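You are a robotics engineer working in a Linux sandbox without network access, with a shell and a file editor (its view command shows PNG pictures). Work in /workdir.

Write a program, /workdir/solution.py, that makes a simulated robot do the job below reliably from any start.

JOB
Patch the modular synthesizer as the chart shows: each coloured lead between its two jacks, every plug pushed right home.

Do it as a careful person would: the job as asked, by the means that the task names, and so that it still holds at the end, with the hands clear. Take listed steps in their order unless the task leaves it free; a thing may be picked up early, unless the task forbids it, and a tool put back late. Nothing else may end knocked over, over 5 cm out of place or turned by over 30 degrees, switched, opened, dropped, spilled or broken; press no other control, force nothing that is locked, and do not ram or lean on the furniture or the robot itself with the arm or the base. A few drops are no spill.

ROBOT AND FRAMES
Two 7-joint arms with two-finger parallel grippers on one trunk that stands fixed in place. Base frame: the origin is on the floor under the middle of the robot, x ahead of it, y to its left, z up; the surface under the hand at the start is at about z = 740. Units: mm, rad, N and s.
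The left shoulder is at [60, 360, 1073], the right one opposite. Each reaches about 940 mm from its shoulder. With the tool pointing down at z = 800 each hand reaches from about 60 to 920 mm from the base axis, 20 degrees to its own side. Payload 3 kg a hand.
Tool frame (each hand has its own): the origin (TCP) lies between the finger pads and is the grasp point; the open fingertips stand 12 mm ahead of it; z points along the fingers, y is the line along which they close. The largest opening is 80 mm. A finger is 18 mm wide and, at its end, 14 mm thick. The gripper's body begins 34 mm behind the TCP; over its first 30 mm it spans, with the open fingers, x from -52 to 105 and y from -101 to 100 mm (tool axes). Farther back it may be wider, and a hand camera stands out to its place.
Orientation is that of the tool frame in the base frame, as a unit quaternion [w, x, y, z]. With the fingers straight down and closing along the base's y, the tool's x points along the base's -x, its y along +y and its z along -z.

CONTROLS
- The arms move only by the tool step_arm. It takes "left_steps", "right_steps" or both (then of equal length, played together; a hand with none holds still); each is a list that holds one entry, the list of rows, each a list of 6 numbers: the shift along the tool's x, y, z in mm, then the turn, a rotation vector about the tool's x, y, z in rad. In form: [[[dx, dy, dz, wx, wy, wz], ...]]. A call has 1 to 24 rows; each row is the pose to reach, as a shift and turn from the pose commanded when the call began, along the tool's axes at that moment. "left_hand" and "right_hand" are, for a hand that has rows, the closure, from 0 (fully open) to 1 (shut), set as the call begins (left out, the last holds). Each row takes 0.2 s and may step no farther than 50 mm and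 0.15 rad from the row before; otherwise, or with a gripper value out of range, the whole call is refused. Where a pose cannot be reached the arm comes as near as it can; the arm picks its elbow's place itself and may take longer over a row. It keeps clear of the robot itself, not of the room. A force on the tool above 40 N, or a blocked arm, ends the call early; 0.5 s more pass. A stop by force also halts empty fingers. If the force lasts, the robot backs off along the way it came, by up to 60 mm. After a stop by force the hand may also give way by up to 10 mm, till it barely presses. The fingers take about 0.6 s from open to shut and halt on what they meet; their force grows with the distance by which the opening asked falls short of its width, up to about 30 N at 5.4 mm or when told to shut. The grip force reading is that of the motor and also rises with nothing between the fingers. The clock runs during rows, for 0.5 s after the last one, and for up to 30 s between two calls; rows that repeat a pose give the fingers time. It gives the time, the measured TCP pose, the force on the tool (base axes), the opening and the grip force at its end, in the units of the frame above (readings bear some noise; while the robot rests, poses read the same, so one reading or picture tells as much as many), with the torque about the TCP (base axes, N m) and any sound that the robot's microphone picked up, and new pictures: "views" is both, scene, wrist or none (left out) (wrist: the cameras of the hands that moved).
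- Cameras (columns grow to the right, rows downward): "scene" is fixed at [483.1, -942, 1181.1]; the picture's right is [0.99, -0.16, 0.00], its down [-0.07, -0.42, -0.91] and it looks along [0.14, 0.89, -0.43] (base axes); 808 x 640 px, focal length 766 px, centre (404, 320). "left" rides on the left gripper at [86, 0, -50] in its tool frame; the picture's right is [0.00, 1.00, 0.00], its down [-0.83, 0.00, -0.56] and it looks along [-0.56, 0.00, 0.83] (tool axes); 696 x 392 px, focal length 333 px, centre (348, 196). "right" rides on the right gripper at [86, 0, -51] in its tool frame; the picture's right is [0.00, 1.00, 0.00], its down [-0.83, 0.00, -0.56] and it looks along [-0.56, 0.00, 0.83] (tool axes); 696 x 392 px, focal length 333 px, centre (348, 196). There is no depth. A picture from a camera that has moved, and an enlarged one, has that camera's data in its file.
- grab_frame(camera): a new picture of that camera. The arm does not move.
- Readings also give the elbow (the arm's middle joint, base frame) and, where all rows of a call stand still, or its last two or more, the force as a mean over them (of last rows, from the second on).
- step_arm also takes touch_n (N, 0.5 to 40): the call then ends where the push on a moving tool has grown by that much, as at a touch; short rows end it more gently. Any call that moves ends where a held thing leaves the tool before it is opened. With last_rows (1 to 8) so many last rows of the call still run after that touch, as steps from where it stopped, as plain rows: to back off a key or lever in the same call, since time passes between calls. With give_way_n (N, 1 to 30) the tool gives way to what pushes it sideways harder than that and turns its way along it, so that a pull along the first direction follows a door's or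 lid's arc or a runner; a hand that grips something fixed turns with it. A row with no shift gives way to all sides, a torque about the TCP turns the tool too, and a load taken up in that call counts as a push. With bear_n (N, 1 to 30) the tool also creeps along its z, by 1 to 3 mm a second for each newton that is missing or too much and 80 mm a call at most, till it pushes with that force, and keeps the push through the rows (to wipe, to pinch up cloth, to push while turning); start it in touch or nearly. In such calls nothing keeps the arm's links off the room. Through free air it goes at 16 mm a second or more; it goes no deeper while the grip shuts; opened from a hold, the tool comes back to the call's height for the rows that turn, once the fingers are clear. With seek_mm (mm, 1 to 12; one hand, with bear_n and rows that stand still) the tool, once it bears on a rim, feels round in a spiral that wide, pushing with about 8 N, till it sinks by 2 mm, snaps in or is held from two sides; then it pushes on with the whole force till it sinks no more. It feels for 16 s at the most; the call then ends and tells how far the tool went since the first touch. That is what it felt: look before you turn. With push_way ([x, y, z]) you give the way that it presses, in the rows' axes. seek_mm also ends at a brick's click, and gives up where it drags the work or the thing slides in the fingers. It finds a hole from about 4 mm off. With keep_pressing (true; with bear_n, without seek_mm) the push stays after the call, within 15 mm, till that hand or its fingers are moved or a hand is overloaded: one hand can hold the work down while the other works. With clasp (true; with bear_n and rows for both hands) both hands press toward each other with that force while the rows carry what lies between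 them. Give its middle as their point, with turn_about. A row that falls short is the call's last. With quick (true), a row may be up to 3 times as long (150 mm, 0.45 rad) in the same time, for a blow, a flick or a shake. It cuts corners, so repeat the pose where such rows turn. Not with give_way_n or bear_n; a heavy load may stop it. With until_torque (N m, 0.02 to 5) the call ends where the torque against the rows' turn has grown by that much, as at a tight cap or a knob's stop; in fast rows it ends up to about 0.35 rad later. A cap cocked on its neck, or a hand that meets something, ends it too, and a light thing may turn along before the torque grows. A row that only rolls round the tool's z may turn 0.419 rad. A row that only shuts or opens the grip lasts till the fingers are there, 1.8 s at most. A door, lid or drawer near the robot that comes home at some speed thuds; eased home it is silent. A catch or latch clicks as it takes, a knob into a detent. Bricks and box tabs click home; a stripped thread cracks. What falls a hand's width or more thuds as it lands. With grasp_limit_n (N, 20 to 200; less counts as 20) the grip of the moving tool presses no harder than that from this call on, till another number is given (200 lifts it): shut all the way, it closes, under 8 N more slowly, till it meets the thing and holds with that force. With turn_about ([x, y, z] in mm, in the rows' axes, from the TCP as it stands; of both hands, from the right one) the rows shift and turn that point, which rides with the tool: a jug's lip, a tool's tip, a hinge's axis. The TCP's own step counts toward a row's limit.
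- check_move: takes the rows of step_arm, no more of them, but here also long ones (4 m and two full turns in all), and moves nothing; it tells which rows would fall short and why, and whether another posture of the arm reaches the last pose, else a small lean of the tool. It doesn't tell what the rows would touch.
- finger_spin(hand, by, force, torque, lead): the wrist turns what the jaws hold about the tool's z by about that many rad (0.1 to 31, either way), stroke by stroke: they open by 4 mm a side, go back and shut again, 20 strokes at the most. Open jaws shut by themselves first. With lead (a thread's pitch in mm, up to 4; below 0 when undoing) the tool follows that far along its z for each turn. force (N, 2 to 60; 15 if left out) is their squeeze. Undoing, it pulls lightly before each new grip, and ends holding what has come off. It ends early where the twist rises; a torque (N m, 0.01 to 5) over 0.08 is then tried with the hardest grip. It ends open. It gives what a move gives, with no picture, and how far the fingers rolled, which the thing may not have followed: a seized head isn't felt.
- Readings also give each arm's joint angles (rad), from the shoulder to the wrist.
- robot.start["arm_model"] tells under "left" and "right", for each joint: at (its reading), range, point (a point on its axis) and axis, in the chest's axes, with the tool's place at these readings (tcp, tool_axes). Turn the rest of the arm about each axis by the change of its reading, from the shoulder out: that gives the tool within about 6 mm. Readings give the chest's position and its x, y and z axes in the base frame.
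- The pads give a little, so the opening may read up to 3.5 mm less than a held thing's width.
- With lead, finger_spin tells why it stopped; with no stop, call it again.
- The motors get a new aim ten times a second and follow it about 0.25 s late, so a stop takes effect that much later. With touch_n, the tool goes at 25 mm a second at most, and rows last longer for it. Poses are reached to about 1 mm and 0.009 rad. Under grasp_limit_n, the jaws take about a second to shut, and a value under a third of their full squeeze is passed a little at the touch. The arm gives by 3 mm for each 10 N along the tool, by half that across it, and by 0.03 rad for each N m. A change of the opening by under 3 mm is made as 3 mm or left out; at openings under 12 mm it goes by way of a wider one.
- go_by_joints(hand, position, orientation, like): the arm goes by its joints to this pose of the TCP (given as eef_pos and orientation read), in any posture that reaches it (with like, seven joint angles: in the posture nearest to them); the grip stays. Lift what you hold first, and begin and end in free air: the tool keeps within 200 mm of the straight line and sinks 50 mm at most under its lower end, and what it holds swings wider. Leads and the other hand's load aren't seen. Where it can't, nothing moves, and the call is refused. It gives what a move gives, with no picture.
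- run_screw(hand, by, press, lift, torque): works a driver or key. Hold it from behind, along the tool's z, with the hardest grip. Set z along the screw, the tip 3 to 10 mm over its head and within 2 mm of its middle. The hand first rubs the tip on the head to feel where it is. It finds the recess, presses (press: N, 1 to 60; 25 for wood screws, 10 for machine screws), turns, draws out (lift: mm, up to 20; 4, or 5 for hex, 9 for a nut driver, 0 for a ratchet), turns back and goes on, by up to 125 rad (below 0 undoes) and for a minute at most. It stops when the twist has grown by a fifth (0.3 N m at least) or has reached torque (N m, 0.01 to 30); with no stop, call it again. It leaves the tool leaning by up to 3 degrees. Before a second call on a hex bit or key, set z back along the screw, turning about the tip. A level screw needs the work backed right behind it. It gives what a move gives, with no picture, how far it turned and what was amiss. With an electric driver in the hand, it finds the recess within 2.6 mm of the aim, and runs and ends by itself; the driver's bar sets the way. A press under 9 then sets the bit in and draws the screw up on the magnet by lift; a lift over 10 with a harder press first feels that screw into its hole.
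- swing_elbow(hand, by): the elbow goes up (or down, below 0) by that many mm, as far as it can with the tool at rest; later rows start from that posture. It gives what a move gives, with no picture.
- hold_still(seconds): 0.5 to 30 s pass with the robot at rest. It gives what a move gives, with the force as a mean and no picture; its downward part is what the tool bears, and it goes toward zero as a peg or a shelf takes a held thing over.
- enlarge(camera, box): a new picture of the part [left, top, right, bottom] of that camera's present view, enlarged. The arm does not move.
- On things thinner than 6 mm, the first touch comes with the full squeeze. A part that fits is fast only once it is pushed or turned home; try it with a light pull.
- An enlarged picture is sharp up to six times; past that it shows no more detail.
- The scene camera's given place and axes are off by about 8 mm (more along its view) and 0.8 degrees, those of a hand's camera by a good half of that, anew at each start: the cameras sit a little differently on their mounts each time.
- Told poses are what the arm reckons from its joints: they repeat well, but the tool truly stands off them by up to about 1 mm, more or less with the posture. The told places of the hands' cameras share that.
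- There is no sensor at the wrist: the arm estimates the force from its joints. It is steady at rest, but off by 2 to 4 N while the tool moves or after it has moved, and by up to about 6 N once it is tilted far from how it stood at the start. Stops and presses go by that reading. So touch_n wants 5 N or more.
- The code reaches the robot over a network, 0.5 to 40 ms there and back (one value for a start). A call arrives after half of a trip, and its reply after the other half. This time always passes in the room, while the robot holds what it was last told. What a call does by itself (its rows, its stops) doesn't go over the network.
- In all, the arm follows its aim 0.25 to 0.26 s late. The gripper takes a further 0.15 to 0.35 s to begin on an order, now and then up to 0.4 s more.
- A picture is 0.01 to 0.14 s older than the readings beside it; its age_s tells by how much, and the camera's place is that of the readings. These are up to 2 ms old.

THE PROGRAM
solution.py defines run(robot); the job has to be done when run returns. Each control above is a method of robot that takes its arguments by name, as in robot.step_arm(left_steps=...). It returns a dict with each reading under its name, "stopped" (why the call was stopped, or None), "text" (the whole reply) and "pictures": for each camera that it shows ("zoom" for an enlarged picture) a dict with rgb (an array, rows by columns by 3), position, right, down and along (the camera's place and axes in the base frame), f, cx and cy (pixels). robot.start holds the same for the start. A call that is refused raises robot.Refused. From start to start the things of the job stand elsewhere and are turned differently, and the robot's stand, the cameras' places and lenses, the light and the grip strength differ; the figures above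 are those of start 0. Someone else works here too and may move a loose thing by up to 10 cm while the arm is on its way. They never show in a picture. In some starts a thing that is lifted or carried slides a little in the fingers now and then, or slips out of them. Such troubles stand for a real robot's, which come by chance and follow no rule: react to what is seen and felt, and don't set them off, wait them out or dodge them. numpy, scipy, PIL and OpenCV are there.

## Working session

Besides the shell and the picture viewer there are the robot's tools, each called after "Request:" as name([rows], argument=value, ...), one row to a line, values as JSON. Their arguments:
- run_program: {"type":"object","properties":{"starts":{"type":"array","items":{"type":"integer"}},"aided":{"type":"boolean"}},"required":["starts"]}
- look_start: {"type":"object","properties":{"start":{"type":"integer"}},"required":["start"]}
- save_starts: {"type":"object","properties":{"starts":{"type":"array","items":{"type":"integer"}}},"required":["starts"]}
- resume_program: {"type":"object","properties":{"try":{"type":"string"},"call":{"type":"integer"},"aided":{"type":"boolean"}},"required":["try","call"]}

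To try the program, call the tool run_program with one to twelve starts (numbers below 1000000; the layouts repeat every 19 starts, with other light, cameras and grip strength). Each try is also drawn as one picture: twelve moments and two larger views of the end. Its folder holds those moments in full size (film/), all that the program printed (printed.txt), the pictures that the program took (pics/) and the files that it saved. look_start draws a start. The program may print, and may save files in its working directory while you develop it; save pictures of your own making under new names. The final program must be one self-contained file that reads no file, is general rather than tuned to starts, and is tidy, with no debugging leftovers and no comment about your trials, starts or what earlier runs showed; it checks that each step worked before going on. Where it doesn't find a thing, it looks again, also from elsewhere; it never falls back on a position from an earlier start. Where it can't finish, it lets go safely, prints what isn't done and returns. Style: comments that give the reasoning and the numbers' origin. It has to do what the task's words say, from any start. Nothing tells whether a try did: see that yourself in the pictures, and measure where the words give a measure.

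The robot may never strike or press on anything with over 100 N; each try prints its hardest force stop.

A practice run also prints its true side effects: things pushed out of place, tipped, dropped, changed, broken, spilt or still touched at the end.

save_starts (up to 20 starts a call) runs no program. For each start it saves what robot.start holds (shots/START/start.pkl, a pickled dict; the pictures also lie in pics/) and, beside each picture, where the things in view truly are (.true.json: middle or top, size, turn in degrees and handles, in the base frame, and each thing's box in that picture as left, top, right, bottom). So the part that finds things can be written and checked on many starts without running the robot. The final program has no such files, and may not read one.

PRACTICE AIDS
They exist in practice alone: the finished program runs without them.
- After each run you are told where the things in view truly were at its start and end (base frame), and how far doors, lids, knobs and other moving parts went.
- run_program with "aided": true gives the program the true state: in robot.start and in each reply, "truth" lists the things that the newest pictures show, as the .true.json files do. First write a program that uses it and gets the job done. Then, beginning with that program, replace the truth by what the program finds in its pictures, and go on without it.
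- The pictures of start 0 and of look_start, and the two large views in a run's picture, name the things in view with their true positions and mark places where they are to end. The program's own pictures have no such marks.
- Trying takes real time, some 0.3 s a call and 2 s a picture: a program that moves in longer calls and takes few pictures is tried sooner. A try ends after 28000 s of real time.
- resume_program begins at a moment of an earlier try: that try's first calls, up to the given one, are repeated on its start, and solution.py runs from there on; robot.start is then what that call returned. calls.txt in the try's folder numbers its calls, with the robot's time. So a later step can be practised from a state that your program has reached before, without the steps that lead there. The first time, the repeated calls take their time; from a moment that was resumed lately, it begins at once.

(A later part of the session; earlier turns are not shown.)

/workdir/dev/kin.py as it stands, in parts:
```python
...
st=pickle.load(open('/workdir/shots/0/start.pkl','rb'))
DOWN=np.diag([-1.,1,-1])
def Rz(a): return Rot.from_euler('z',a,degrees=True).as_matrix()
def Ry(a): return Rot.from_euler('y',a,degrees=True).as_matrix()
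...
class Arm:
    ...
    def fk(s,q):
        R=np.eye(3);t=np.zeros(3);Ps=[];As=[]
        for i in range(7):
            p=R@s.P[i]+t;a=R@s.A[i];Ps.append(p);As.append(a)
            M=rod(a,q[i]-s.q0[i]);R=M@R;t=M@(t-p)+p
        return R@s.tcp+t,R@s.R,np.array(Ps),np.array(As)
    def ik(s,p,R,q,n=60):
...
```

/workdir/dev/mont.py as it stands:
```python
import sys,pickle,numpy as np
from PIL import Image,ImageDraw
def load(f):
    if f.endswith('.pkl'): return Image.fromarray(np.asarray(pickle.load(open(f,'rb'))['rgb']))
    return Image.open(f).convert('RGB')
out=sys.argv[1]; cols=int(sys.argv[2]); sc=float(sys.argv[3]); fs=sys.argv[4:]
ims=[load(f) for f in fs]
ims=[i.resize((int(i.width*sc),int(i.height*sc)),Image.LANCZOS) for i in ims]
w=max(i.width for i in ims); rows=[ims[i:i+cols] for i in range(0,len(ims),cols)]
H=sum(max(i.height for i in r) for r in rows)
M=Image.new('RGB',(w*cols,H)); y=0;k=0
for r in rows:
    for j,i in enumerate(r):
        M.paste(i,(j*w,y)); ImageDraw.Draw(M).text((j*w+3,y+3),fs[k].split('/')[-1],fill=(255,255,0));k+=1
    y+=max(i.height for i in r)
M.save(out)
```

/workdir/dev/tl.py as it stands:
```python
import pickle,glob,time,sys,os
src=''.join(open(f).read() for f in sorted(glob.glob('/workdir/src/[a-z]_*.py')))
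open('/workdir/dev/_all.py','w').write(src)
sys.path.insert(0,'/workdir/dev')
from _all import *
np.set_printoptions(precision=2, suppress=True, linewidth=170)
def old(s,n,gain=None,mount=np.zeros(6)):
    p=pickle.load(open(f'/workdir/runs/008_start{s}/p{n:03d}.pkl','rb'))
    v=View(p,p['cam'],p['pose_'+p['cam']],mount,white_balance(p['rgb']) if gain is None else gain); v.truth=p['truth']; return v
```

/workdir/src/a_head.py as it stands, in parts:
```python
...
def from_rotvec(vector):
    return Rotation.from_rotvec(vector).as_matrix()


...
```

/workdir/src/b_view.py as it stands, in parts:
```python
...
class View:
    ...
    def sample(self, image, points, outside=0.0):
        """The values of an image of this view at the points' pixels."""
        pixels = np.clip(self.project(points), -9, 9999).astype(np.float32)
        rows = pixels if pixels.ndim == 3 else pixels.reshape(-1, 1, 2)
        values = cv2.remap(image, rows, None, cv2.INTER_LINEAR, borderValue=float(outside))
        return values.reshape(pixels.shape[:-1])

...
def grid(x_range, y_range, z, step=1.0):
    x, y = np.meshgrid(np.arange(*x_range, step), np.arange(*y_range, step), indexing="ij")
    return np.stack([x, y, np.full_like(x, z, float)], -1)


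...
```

```bash
cd /workdir; grep -h "stop=stopped" runs/*/printed.txt | sed 's/.*stop=//' | sort | uniq -c | cut -c1-420; cat > dev/k2.py <<'E'
from kin import *
for s in range(19):
    q=pickle.load(open(f'/workdir/shots/{s}/start.pkl','rb'))
    print(s,q['left_eef_pos'],q['right_eef_pos'],q['left_orientation'],q['chest position'],q['arm_model']['left']['point'][0])
A=Arm('right')
for q4 in (.1,.3,.47,.6,.8,1,2.8,2.9,3.03):
    q=A.q0.copy(); q[3]=q4; x,R,P,Ax=A.fk(q); print(q4,np.linalg.norm(P[4]-P[0]))
print(st['text'][:1500])
E
cd dev; python3 k2.py
```

```text
      2 stopped in row 2 (right hand): the force on the tool passed its limit at 40 N (the readings are from after the stop); the commanded pose is now the measured one
      1 stopped in row 3 (right hand): the held thing left the tool; the commanded pose is now the measured one
      1 stopped in row 4 (left hand): the held thing left the tool; the commanded pose is now the measured one
      1 stopped in row 7 (right hand): the force on the tool changed by as much as was asked; the commanded pose now lies on the row's line, as far along as the tool got
      2 stopped in row 8 (right hand): the force on the tool changed by as much as was asked; the commanded pose now lies on the row's line, as far along as the tool got
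0 [622.6, 220.4, 1047.1] [575.9, -233.5, 1035.9] [0.0, 0.0, 1.0, 0.0] [0.0, -0.1, 1072.9] [60.0, 360.0, 0.0]
1 [593.7, 295.4, 1103.8] [556.2, -206.9, 1092.4] [-0.001, 0.0, 1.0, 0.0] [-0.0, -0.0, 1073.0] [60.0, 360.0, 0.0]
2 [545.4, 260.8, 1030.5] [503.4, -193.2, 1047.4] [0.0, 0.001, 1.0, 0.0] [0.1, -0.0, 1072.9] [60.0, 360.0, 0.0]
3 [614.6, 249.9, 1072.2] [657.4, -201.0, 1074.1] [-0.001, -0.001, 1.0, -0.001] [0.0, 0.2, 1072.9] [60.0, 360.0, 0.0]
4 [589.7, 262.1, 1072.4] [511.6, -194.4, 1010.3] [0.0, 0.0, 1.0, 0.0] [0.1, -0.1, 1073.0] [60.0, 360.0, 0.0]
5 [479.7, 234.0, 1007.4] [589.3, -245.1, 1021.4] [0.0, 0.0, 1.0, 0.0] [-0.2, -0.1, 1073.1] [60.0, 360.0, 0.0]
6 [510.3, 290.3, 1085.4] [474.4, -230.6, 1001.9] [0.0, 0.0, 1.0, 0.0] [-0.1, -0.0, 1072.8] [60.0, 360.0, 0.0]
7 [538.9, 293.9, 1033.9] [543.8, -176.4, 1063.1] [0.0, 0.0, 1.0, 0.0] [0.1, 0.1, 1072.9] [60.0, 360.0, 0.0]
8 [614.1, 287.0, 999.1] [550.5, -205.3, 1062.1] [0.0, 0.001, 1.0, 0.001] [-0.0, 0.1, 1073.0] [60.0, 360.0, 0.0]
9 [434.1, 296.7, 1093.2] [620.8, -135.1, 1032.8] [-0.001, 0.0, 1.0, 0.0] [-0.1, 0.1, 1073.1] [60.0, 360.0, 0.0]
10 [589.2, 284.6, 1052.7] [648.1, -192.1, 1103.5] [0.001, 0.0, 1.0, 0.0] [0.1, -0.1, 1072.9] [60.0, 360.0, 0.0]
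11 [471.5, 212.3, 1062.4] [519.6, -274.3, 1016.9] [-0.002, -0.002, 1.0, -0.001] [0.1, -0.1, 1073.1] [60.0, 360.0, 0.0]
12 [598.3, 266.7, 1025.1] [509.5, -192.0, 1073.1] [0.0, -0.001, 1.0, 0.0] [0.0, -0.1, 1073.0] [60.0, 360.0, 0.0]
13 [436.9, 302.5, 1020.3] [609.4, -192.3, 1010.1] [0.0, 0.0, 1.0, 0.0] [-0.1, -0.1, 1073.0] [60.0, 360.0, 0.0]
14 [657.9, 211.8, 1028.5] [544.5, -230.4, 1063.6] [0.001, 0.001, 1.0, 0.0] [0.1, -0.1, 1073.0] [60.0, 360.0, 0.0]
15 [433.9, 318.7, 1008.5] [651.4, -226.8, 1051.3] [0.0, 0.0, 1.0, 0.0] [0.1, -0.1, 1073.2] [60.0, 360.0, 0.0]
16 [614.9, 254.3, 1004.5] [500.4, -282.5, 1045.5] [0.0, 0.0, 1.0, 0.0] [-0.0, 0.0, 1072.9] [60.0, 360.0, 0.0]
17 [619.0, 180.1, 1031.2] [476.7, -268.9, 1033.7] [0.0, -0.001, 1.0, 0.0] [0.0, 0.2, 1072.9] [60.0, 360.0, 0.0]
18 [604.6, 339.3, 1104.9] [488.0, -238.8, 1088.3] [0.0, 0.0, 1.0, 0.0] [0.2, -0.1, 1073.0] [60.0, 360.0, 0.0]
0.1 707.4352774243935
0.3 716.921571467985
0.47 719.4030745834774
0.6 717.825017808579
0.8 709.5343154684728
1 694.2177820861364
2.8 289.4316354009968
2.9 257.156831877386
3.03 214.78031277828782
time_s: 0.0
left_eef_pos: [622.6, 220.4, 1047.1]
left_orientation: [0.0, 0.0, 1.0, 0.0]
left_wrist_force: [0.1, 0.0, 0.0]
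left_ft_torque: [-0.01, 0.0, 0.0]
left_opening: 80.1
left_grasp_force: 0.0
left_joint angles: [0.141, 0.119, 0.105, 1.984, -0.014, 1.04, 0.253]
left_elbow: [175.9, 335.1, 1377.0]
right_eef_pos: [575.9, -233.5, 1035.9]
right_orientation: [0.001, 0.0, 1.0, 0.001]
right_wrist_force: [-0.1, 0.2, 0.0]
right_ft_torque: [-0.01, -0.02, 0.0]
right_opening: 80.1
right_grasp_force: 0.0
right_joint angles: [0.166, -0.012, 0.075, 2.178, 0.002, 0.974, 0.239]
right_elbow: [136.3, -340.8, 1390.0]
chest position: [0.0, -0.1, 1072.9]
chest axes: [[1.0, 0.0004, 0.0], [-0.0004, 1.0, 0.0], [0.0, 0.0, 1.0]]
```

```bash
cd /workdir/dev; cat > k3.py <<'E'
from kin import *
AR={h:Arm(h) for h in ('left','right')}
def split(R):
    z=R[:,2]; ax=np.cross([0,0,-1.],z); s=np.linalg.norm(ax); tilt=ax/s*np.arctan2(s,-z[2]) if s>1e-9 else np.zeros(3)
    M=Rot.from_rotvec(tilt).as_matrix().T@R@DOWN
    return tilt,np.degrees(np.arctan2(M[1,0],M[0,0]))
def follow(h,q,p1,R1,n=25):
    A=AR[h]; p0,R0,_,_=A.fk(q); sd=1 if h=='right' else -1
    t0,w0=split(R0);t1,w1=split(R1)
    c=70*sd
    w0=(w0-c+180)%360-180+c; w1=(w1-c+180)%360-180+c
    m6=9
    for s in np.linspace(0,1,n)[1:]:
        R=Rot.from_rotvec(t0+s*(t1-t0)).as_matrix()@Rz(w0+s*(w1-w0))@DOWN
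        q,e,sv,el=A.ik(p0+s*(p1-p0),R,q,15); m6=min(m6,sv)
    return q,e,m6
for t,lam in ((35,10),(40,10),(45,10)):
  for a in (0,10,20,30):
    print('t',t,'a',a)
    for H in ([500,0,1080],[440,-150,920],[440,150,920],[600,-150,920],[600,150,920],[620,0,920]):
        H=np.array(H,float);tt=np.radians(t);u=np.array([-np.sin(np.radians(a)),-np.cos(np.radians(a)),0])
        d=u*np.sin(tt)-np.array([0,0,np.cos(tt)]); n=u*np.cos(tt)+np.array([0,0,np.sin(tt)])
        Rg=np.stack([d,np.cross(-n,d),-n],1); Ri=np.stack([n,np.cross(d,n),d],1)@Ry(lam)
        q,_,_=follow('right',AR['right'].q0,np.array([480,-150,780.]),Rz(20)@DOWN)
        qg,eg,sg=follow('right',q,H,Rg)
        qi,ei,si=follow('left',AR['left'].q0,H-24*d,Ri)
        print('  ',H,'G',qg,round(eg,3),round(sg,2),' I',qi,round(ei,3),round(si,2), Ri[2,2].round(2))
E
python3 k3.py | head -60
```

```text
t 35 a 0
   [ 500.    0. 1080.] G [-0.45 -0.12  0.94  2.29  1.36  0.91 -1.97] 0.0 0.25  I [ 0.29 -0.12  0.24  2.27  1.03  0.83  1.43] 0.0 0.43 -0.71
   [ 440. -150.  920.] G [-1.41  0.97  1.47  2.78  0.01  0.23 -1.59] 0.0 0.24  I [0.43 0.33 0.5  2.16 1.38 0.33 1.17] 0.0 0.23 -0.71
   [440. 150. 920.] G [-0.28  0.95  1.13  2.29 -0.21 -0.17 -0.97] 0.0 0.27  I [ 0.19 -0.13  0.09  2.67  1.24  0.81  0.85] 0.001 0.41 -0.71
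   [ 600. -150.  920.] G [-1.05  0.98  1.27  2.25  0.09  0.47 -1.65] 0.0 0.29  I [0.37 0.6  0.37 1.75 0.94 0.51 1.43] 0.0 0.32 -0.71
   [600. 150. 920.] G [-0.25  1.12  1.1   1.82 -0.14  0.2  -1.17] 0.0 0.3  I [0.06 0.26 0.13 2.17 1.05 0.88 0.98] 0.001 0.43 -0.71
   [620.   0. 920.] G [-0.64  1.07  1.19  2.04 -0.03  0.31 -1.41] 0.0 0.29  I [0.19 0.43 0.28 1.96 1.05 0.69 1.18] 0.001 0.37 -0.71
t 35 a 10
   [ 500.    0. 1080.] G [-0.43 -0.2   0.97  2.34  1.52  0.79 -1.92] 0.0 0.21  I [ 0.26 -0.07  0.22  2.19  0.96  0.99  1.33] 0.001 0.45 -0.71
   [ 440. -150.  920.] G [-1.4   0.98  1.41  2.85 -0.21  0.   -1.33] 0.0 0.22  I [0.42 0.34 0.46 2.13 1.21 0.49 1.17] 0.0 0.3 -0.71
   [440. 150. 920.] G [-0.13  0.81  0.98  2.32 -0.25 -0.38 -0.7 ] 0.0 0.25  I [ 0.15 -0.08  0.09  2.6   1.09  0.93  0.81] 0.001 0.45 -0.71
   [ 600. -150.  920.] G [-1.09  1.03  1.29  2.34 -0.05  0.25 -1.44] 0.0 0.27  I [0.36 0.64 0.34 1.67 0.85 0.69 1.37] 0.0 0.36 -0.71
   [600. 150. 920.] G [-0.2   1.06  1.03  1.88 -0.23 -0.   -0.93] 0.0 0.29  I [0.04 0.32 0.12 2.08 0.93 1.01 0.93] 0.0 0.45 -0.71
   [620.   0. 920.] G [-0.64  1.06  1.18  2.12 -0.15  0.09 -1.19] 0.0 0.28  I [0.18 0.47 0.25 1.88 0.93 0.85 1.14] 0.001 0.41 -0.71
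t 35 a 20
   [ 500.    0. 1080.] G [-0.43 -0.26  1.03  2.38  1.66  0.65 -1.87] 0.0 0.17  I [0.24 0.   0.21 2.1  0.89 1.14 1.24] 0.001 0.45 -0.71
   [ 440. -150.  920.] G [-1.31  0.88  1.32  2.9  -0.41 -0.25 -1.03] 0.0 0.2  I [0.4  0.37 0.43 2.08 1.06 0.64 1.15] 0.0 0.36 -0.71
   [440. 150. 920.] G [ 0.14  0.65  0.74  2.33 -0.19 -0.54 -0.44] 0.0 0.22  I [ 0.12 -0.02  0.1   2.52  0.96  1.03  0.76] 0.001 0.45 -0.71
   [ 600. -150.  920.] G [-1.08  1.02  1.26  2.41 -0.22  0.03 -1.19] 0.0 0.25  I [0.36 0.69 0.32 1.56 0.77 0.87 1.31] 0.0 0.37 -0.71
   [600. 150. 920.] G [-0.07  0.95  0.87  1.91 -0.29 -0.19 -0.64] 0.0 0.27  I [0.04 0.37 0.11 1.98 0.82 1.14 0.88] 0.0 0.45 -0.71
   [620.   0. 920.] G [-0.58  0.98  1.1   2.18 -0.27 -0.12 -0.92] 0.0 0.26  I [0.18 0.53 0.23 1.77 0.82 1.   1.09] 0.001 0.42 -0.71
t 35 a 30
   [ 500.    0. 1080.] G [-0.44 -0.3   1.11  2.38  1.8   0.49 -1.82] 0.0 0.13  I [0.23 0.08 0.21 1.99 0.81 1.28 1.16] 0.001 0.45 -0.71
   [ 440. -150.  920.] G [-1.1   0.65  1.17  2.92 -0.55 -0.56 -0.66] 0.0 0.18  I [0.4  0.41 0.4  2.   0.92 0.79 1.12] 0.0 0.4 -0.71
   [440. 150. 920.] G [ 0.5   0.54  0.42  2.34 -0.04 -0.58 -0.25] 0.083 0.19  I [0.11 0.04 0.1  2.44 0.84 1.13 0.71] 0.001 0.45 -0.71
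   [ 600. -150.  920.] G [-1.    0.92  1.17  2.46 -0.38 -0.2  -0.88] 0.0 0.22  I [0.36 0.77 0.3  1.42 0.68 1.05 1.26] 0.0 0.34 -0.71
   [600. 150. 920.] G [ 0.17  0.8   0.59  1.93 -0.27 -0.35 -0.34] 0.0 0.25  I [0.04 0.44 0.11 1.87 0.71 1.27 0.82] 0.0 0.45 -0.71
   [620.   0. 920.] G [-0.42  0.84  0.92  2.2  -0.34 -0.32 -0.61] 0.0 0.24  I [0.18 0.6  0.22 1.65 0.72 1.16 1.04] 0.001 0.39 -0.71
t 40 a 0
   [ 500.    0. 1080.] G [-0.34 -0.11  0.86  2.28  1.24  0.86 -1.87] 0.0 0.25  I [ 0.28 -0.12  0.22  2.29  1.15  0.86  1.32] 0.0 0.43 -0.64
   [ 440. -150.  920.] G [-1.4   0.85  1.52  2.78  0.08  0.23 -1.58] 0.0 0.24  I [0.41 0.33 0.5  2.15 1.57 0.39 0.97] 0.0 0.25 -0.64
   [440. 150. 920.] G [-0.24  0.85  1.1   2.28 -0.16 -0.11 -0.92] 0.0 0.27  I [ 0.16 -0.11  0.07  2.67  1.31  0.89  0.76] 0.0 0.42 -0.64
   [ 600. -150.  920.] G [-1.01  0.87  1.25  2.25  0.13  0.47 -1.63] 0.0 0.29  I [0.32 0.61 0.41 1.76 1.09 0.52 1.28] 0.0 0.32 -0.64
   [600. 150. 920.] G [-0.19  1.03  1.04  1.8  -0.12  0.25 -1.12] 0.0 0.3  I [0.03 0.28 0.13 2.16 1.13 0.94 0.9 ] 0.001 0.44 -0.64
   [620.   0. 920.] G [-0.59  0.97  1.15  2.04 -0.01  0.33 -1.37] 0.0 0.3  I [0.16 0.44 0.29 1.97 1.16 0.73 1.07] 0.001 0.38 -0.64
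t 40 a 10
   [ 500.    0. 1080.] G [-0.3  -0.17  0.87  2.33  1.36  0.72 -1.8 ] 0.0 0.22  I [ 0.25 -0.06  0.21  2.21  1.06  1.02  1.25] 0.001 0.45 -0.64
   [ 440. -150.  920.] G [-1.39  0.87  1.48  2.85 -0.12  0.02 -1.31] 0.0 0.22  I [0.39 0.35 0.47 2.13 1.36 0.54 1.02] 0.0 0.31 -0.64
   [440. 150. 920.] G [-0.09  0.72  0.95  2.31 -0.2  -0.29 -0.66] 0.0 0.25  I [ 0.12 -0.05  0.08  2.59  1.15  1.    0.73] 0.001 0.45 -0.64
   [ 600. -150.  920.] G [-1.04  0.91  1.27  2.34  0.01  0.26 -1.42] 0.0 0.27  I [0.32 0.65 0.37 1.68 0.97 0.71 1.26] 0.0 0.36 -0.64
   [600. 150. 920.] G [-0.14  0.97  0.96  1.86 -0.19  0.06 -0.88] 0.0 0.29  I [0.01 0.34 0.12 2.07 1.   1.08 0.87] 0.001 0.45 -0.64
   [620.   0. 920.] G [-0.59  0.95  1.13  2.11 -0.1   0.13 -1.15] 0.0 0.29  I [0.15 0.49 0.27 1.88 1.02 0.89 1.05] 0.001 0.42 -0.64
t 40 a 20
   [ 500.    0. 1080.] G [-0.26 -0.2   0.89  2.36  1.46  0.56 -1.73] 0.0 0.19  I [0.22 0.01 0.21 2.11 0.97 1.17 1.17] 0.001 0.45 -0.64
   [ 440. -150.  920.] G [-1.32  0.79  1.41  2.9  -0.3  -0.21 -1.02] 0.0 0.2  I [0.37 0.38 0.43 2.08 1.17 0.69 1.03] 0.0 0.37 -0.64
   [440. 150. 920.] G [ 0.17  0.58  0.71  2.33 -0.16 -0.43 -0.41] 0.0 0.22  I [0.1  0.02 0.08 2.51 1.01 1.1  0.7 ] 0.001 0.45 -0.64
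   [ 600. -150.  920.] G [-1.04  0.9   1.25  2.41 -0.13  0.06 -1.18] 0.0 0.25  I [0.32 0.71 0.34 1.56 0.86 0.89 1.23] 0.0 0.37 -0.64
   [600. 150. 920.] G [-0.02  0.87  0.81  1.9  -0.24 -0.11 -0.61] 0.0 0.28  I [0.01 0.41 0.12 1.96 0.87 1.21 0.83] 0.001 0.45 -0.64
   [620.   0. 920.] G [-0.53  0.88  1.06  2.17 -0.19 -0.06 -0.9 ] 0.0 0.27  I [0.15 0.55 0.25 1.76 0.9  1.05 1.03] 0.001 0.42 -0.64
t 40 a 30
   [ 500.    0. 1080.] G [-0.19 -0.2   0.9   2.37  1.54  0.37 -1.65] 0.001 0.15  I [0.21 0.09 0.21 2.   0.88 1.32 1.11] 0.001 0.45 -0.64
   [ 440. -150.  920.] G [-1.16  0.59  1.28  2.92 -0.45 -0.46 -0.66] 0.0 0.18  I [0.37 0.43 0.41 2.   1.01 0.84 1.03] 0.0 0.41 -0.64
   [440. 150. 920.] G [ 0.56  0.49  0.36  2.34 -0.04 -0.51 -0.2 ] 0.0 0.19  I [0.09 0.08 0.09 2.42 0.88 1.2  0.66] 0.001 0.45 -0.64
   [ 600. -150.  920.] G [-0.97  0.82  1.17  2.46 -0.27 -0.14 -0.89] 0.0 0.23  I [0.33 0.79 0.32 1.41 0.75 1.08 1.2 ] 0.0 0.34 -0.64
   [600. 150. 920.] G [ 0.2   0.76  0.56  1.92 -0.24 -0.24 -0.31] 0.0 0.25  I [0.01 0.48 0.12 1.84 0.76 1.33 0.79] 0.0 0.44 -0.64
   [620.   0. 920.] G [-0.38  0.76  0.9   2.2  -0.26 -0.23 -0.61] 0.0 0.24  I [0.15 0.63 0.23 1.63 0.78 1.21 1.  ] 0.001 0.39 -0.64
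t 45 a 0
   [ 500.    0. 1080.] G [-0.24 -0.11  0.79  2.27  1.11  0.83 -1.76] 0.0 0.26  I [ 0.27 -0.12  0.21  2.31  1.27  0.89  1.22] 0.001 0.44 -0.57
   [ 440. -150.  920.] G [-1.39  0.73  1.59  2.77  0.18  0.25 -1.59] 0.0 0.23  I [0.39 0.33 0.49 2.16 1.73 0.46 0.81] 0.0 0.28 -0.57
   [440. 150. 920.] G [-0.18  0.75  1.05  2.26 -0.12 -0.04 -0.88] 0.0 0.27  I [ 0.14 -0.08  0.05  2.66  1.36  0.97  0.68] 0.0 0.43 -0.57Exception ignored on flushing sys.stdout:
BrokenPipeError: [Errno 32] Broken pipe
```

```bash
cd /workdir; df -h . | tail -1; ls runs/008_start0/pics | head -12; cat runs/008_start0/pics/$(ls runs/008_start0/pics | grep json | head -1); ls runs/008_start0/film; du -sh runs/008_start0/pics; head -5 runs/008_start0/calls.txt
```

```text
/dev/vda        252G  2.0G   80G   3% /
000_left.json
000_left.png
000_right.json
000_right.png
000_scene.json
000_scene.png
002_left.json
002_left.png
003_zoom.json
003_zoom.png
004_right.json
004_right.png
{"position": [536.3, 220.2, 1097.7], "right": [-0.0005, 1.0, -0.0024], "down": [0.8272, 0.0018, 0.5619], "along": [0.5619, -0.0017, -0.8273], "f": 333.4, "cx": 348.0, "cy": 196.0, "age_s": 0.045}00_0s.png
01_7s.png
02_12s.png
03_16s.png
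04_22s.png
05_26s.png
06_29s.png
07_36s.png
08_40s.png
09_42s.png
10_44s.png
11_44s.png
17M	runs/008_start0/pics
1 1.4 s step_arm
2 1.4 s grab_frame
3 1.4 s enlarge
4 1.5 s grab_frame
5 1.5 s enlarge
```

```bash
cd /workdir/dev; python3 - <<'E'
from tl import *
from PIL import Image
ims=[]
for s,n in ((18,24),(18,26),(18,34),(18,36),(18,28),(18,31)):
    ims.append(f'../runs/008_start{s}/p{n:03d}.pkl')
os.system('python3 mont.py m0.png 2 1 '+' '.join(ims))
v=old(18,7,np.ones(3)); pts=grid((480,580),(120,200),745.5,0.1)
im=np.dstack([v.sample(v.rgb[...,k].copy(),pts) for k in range(3)])
Image.fromarray(np.clip(im*1.5,0,255).astype(np.uint8)).save('m1.png')
E
```

```text
(no output)
```

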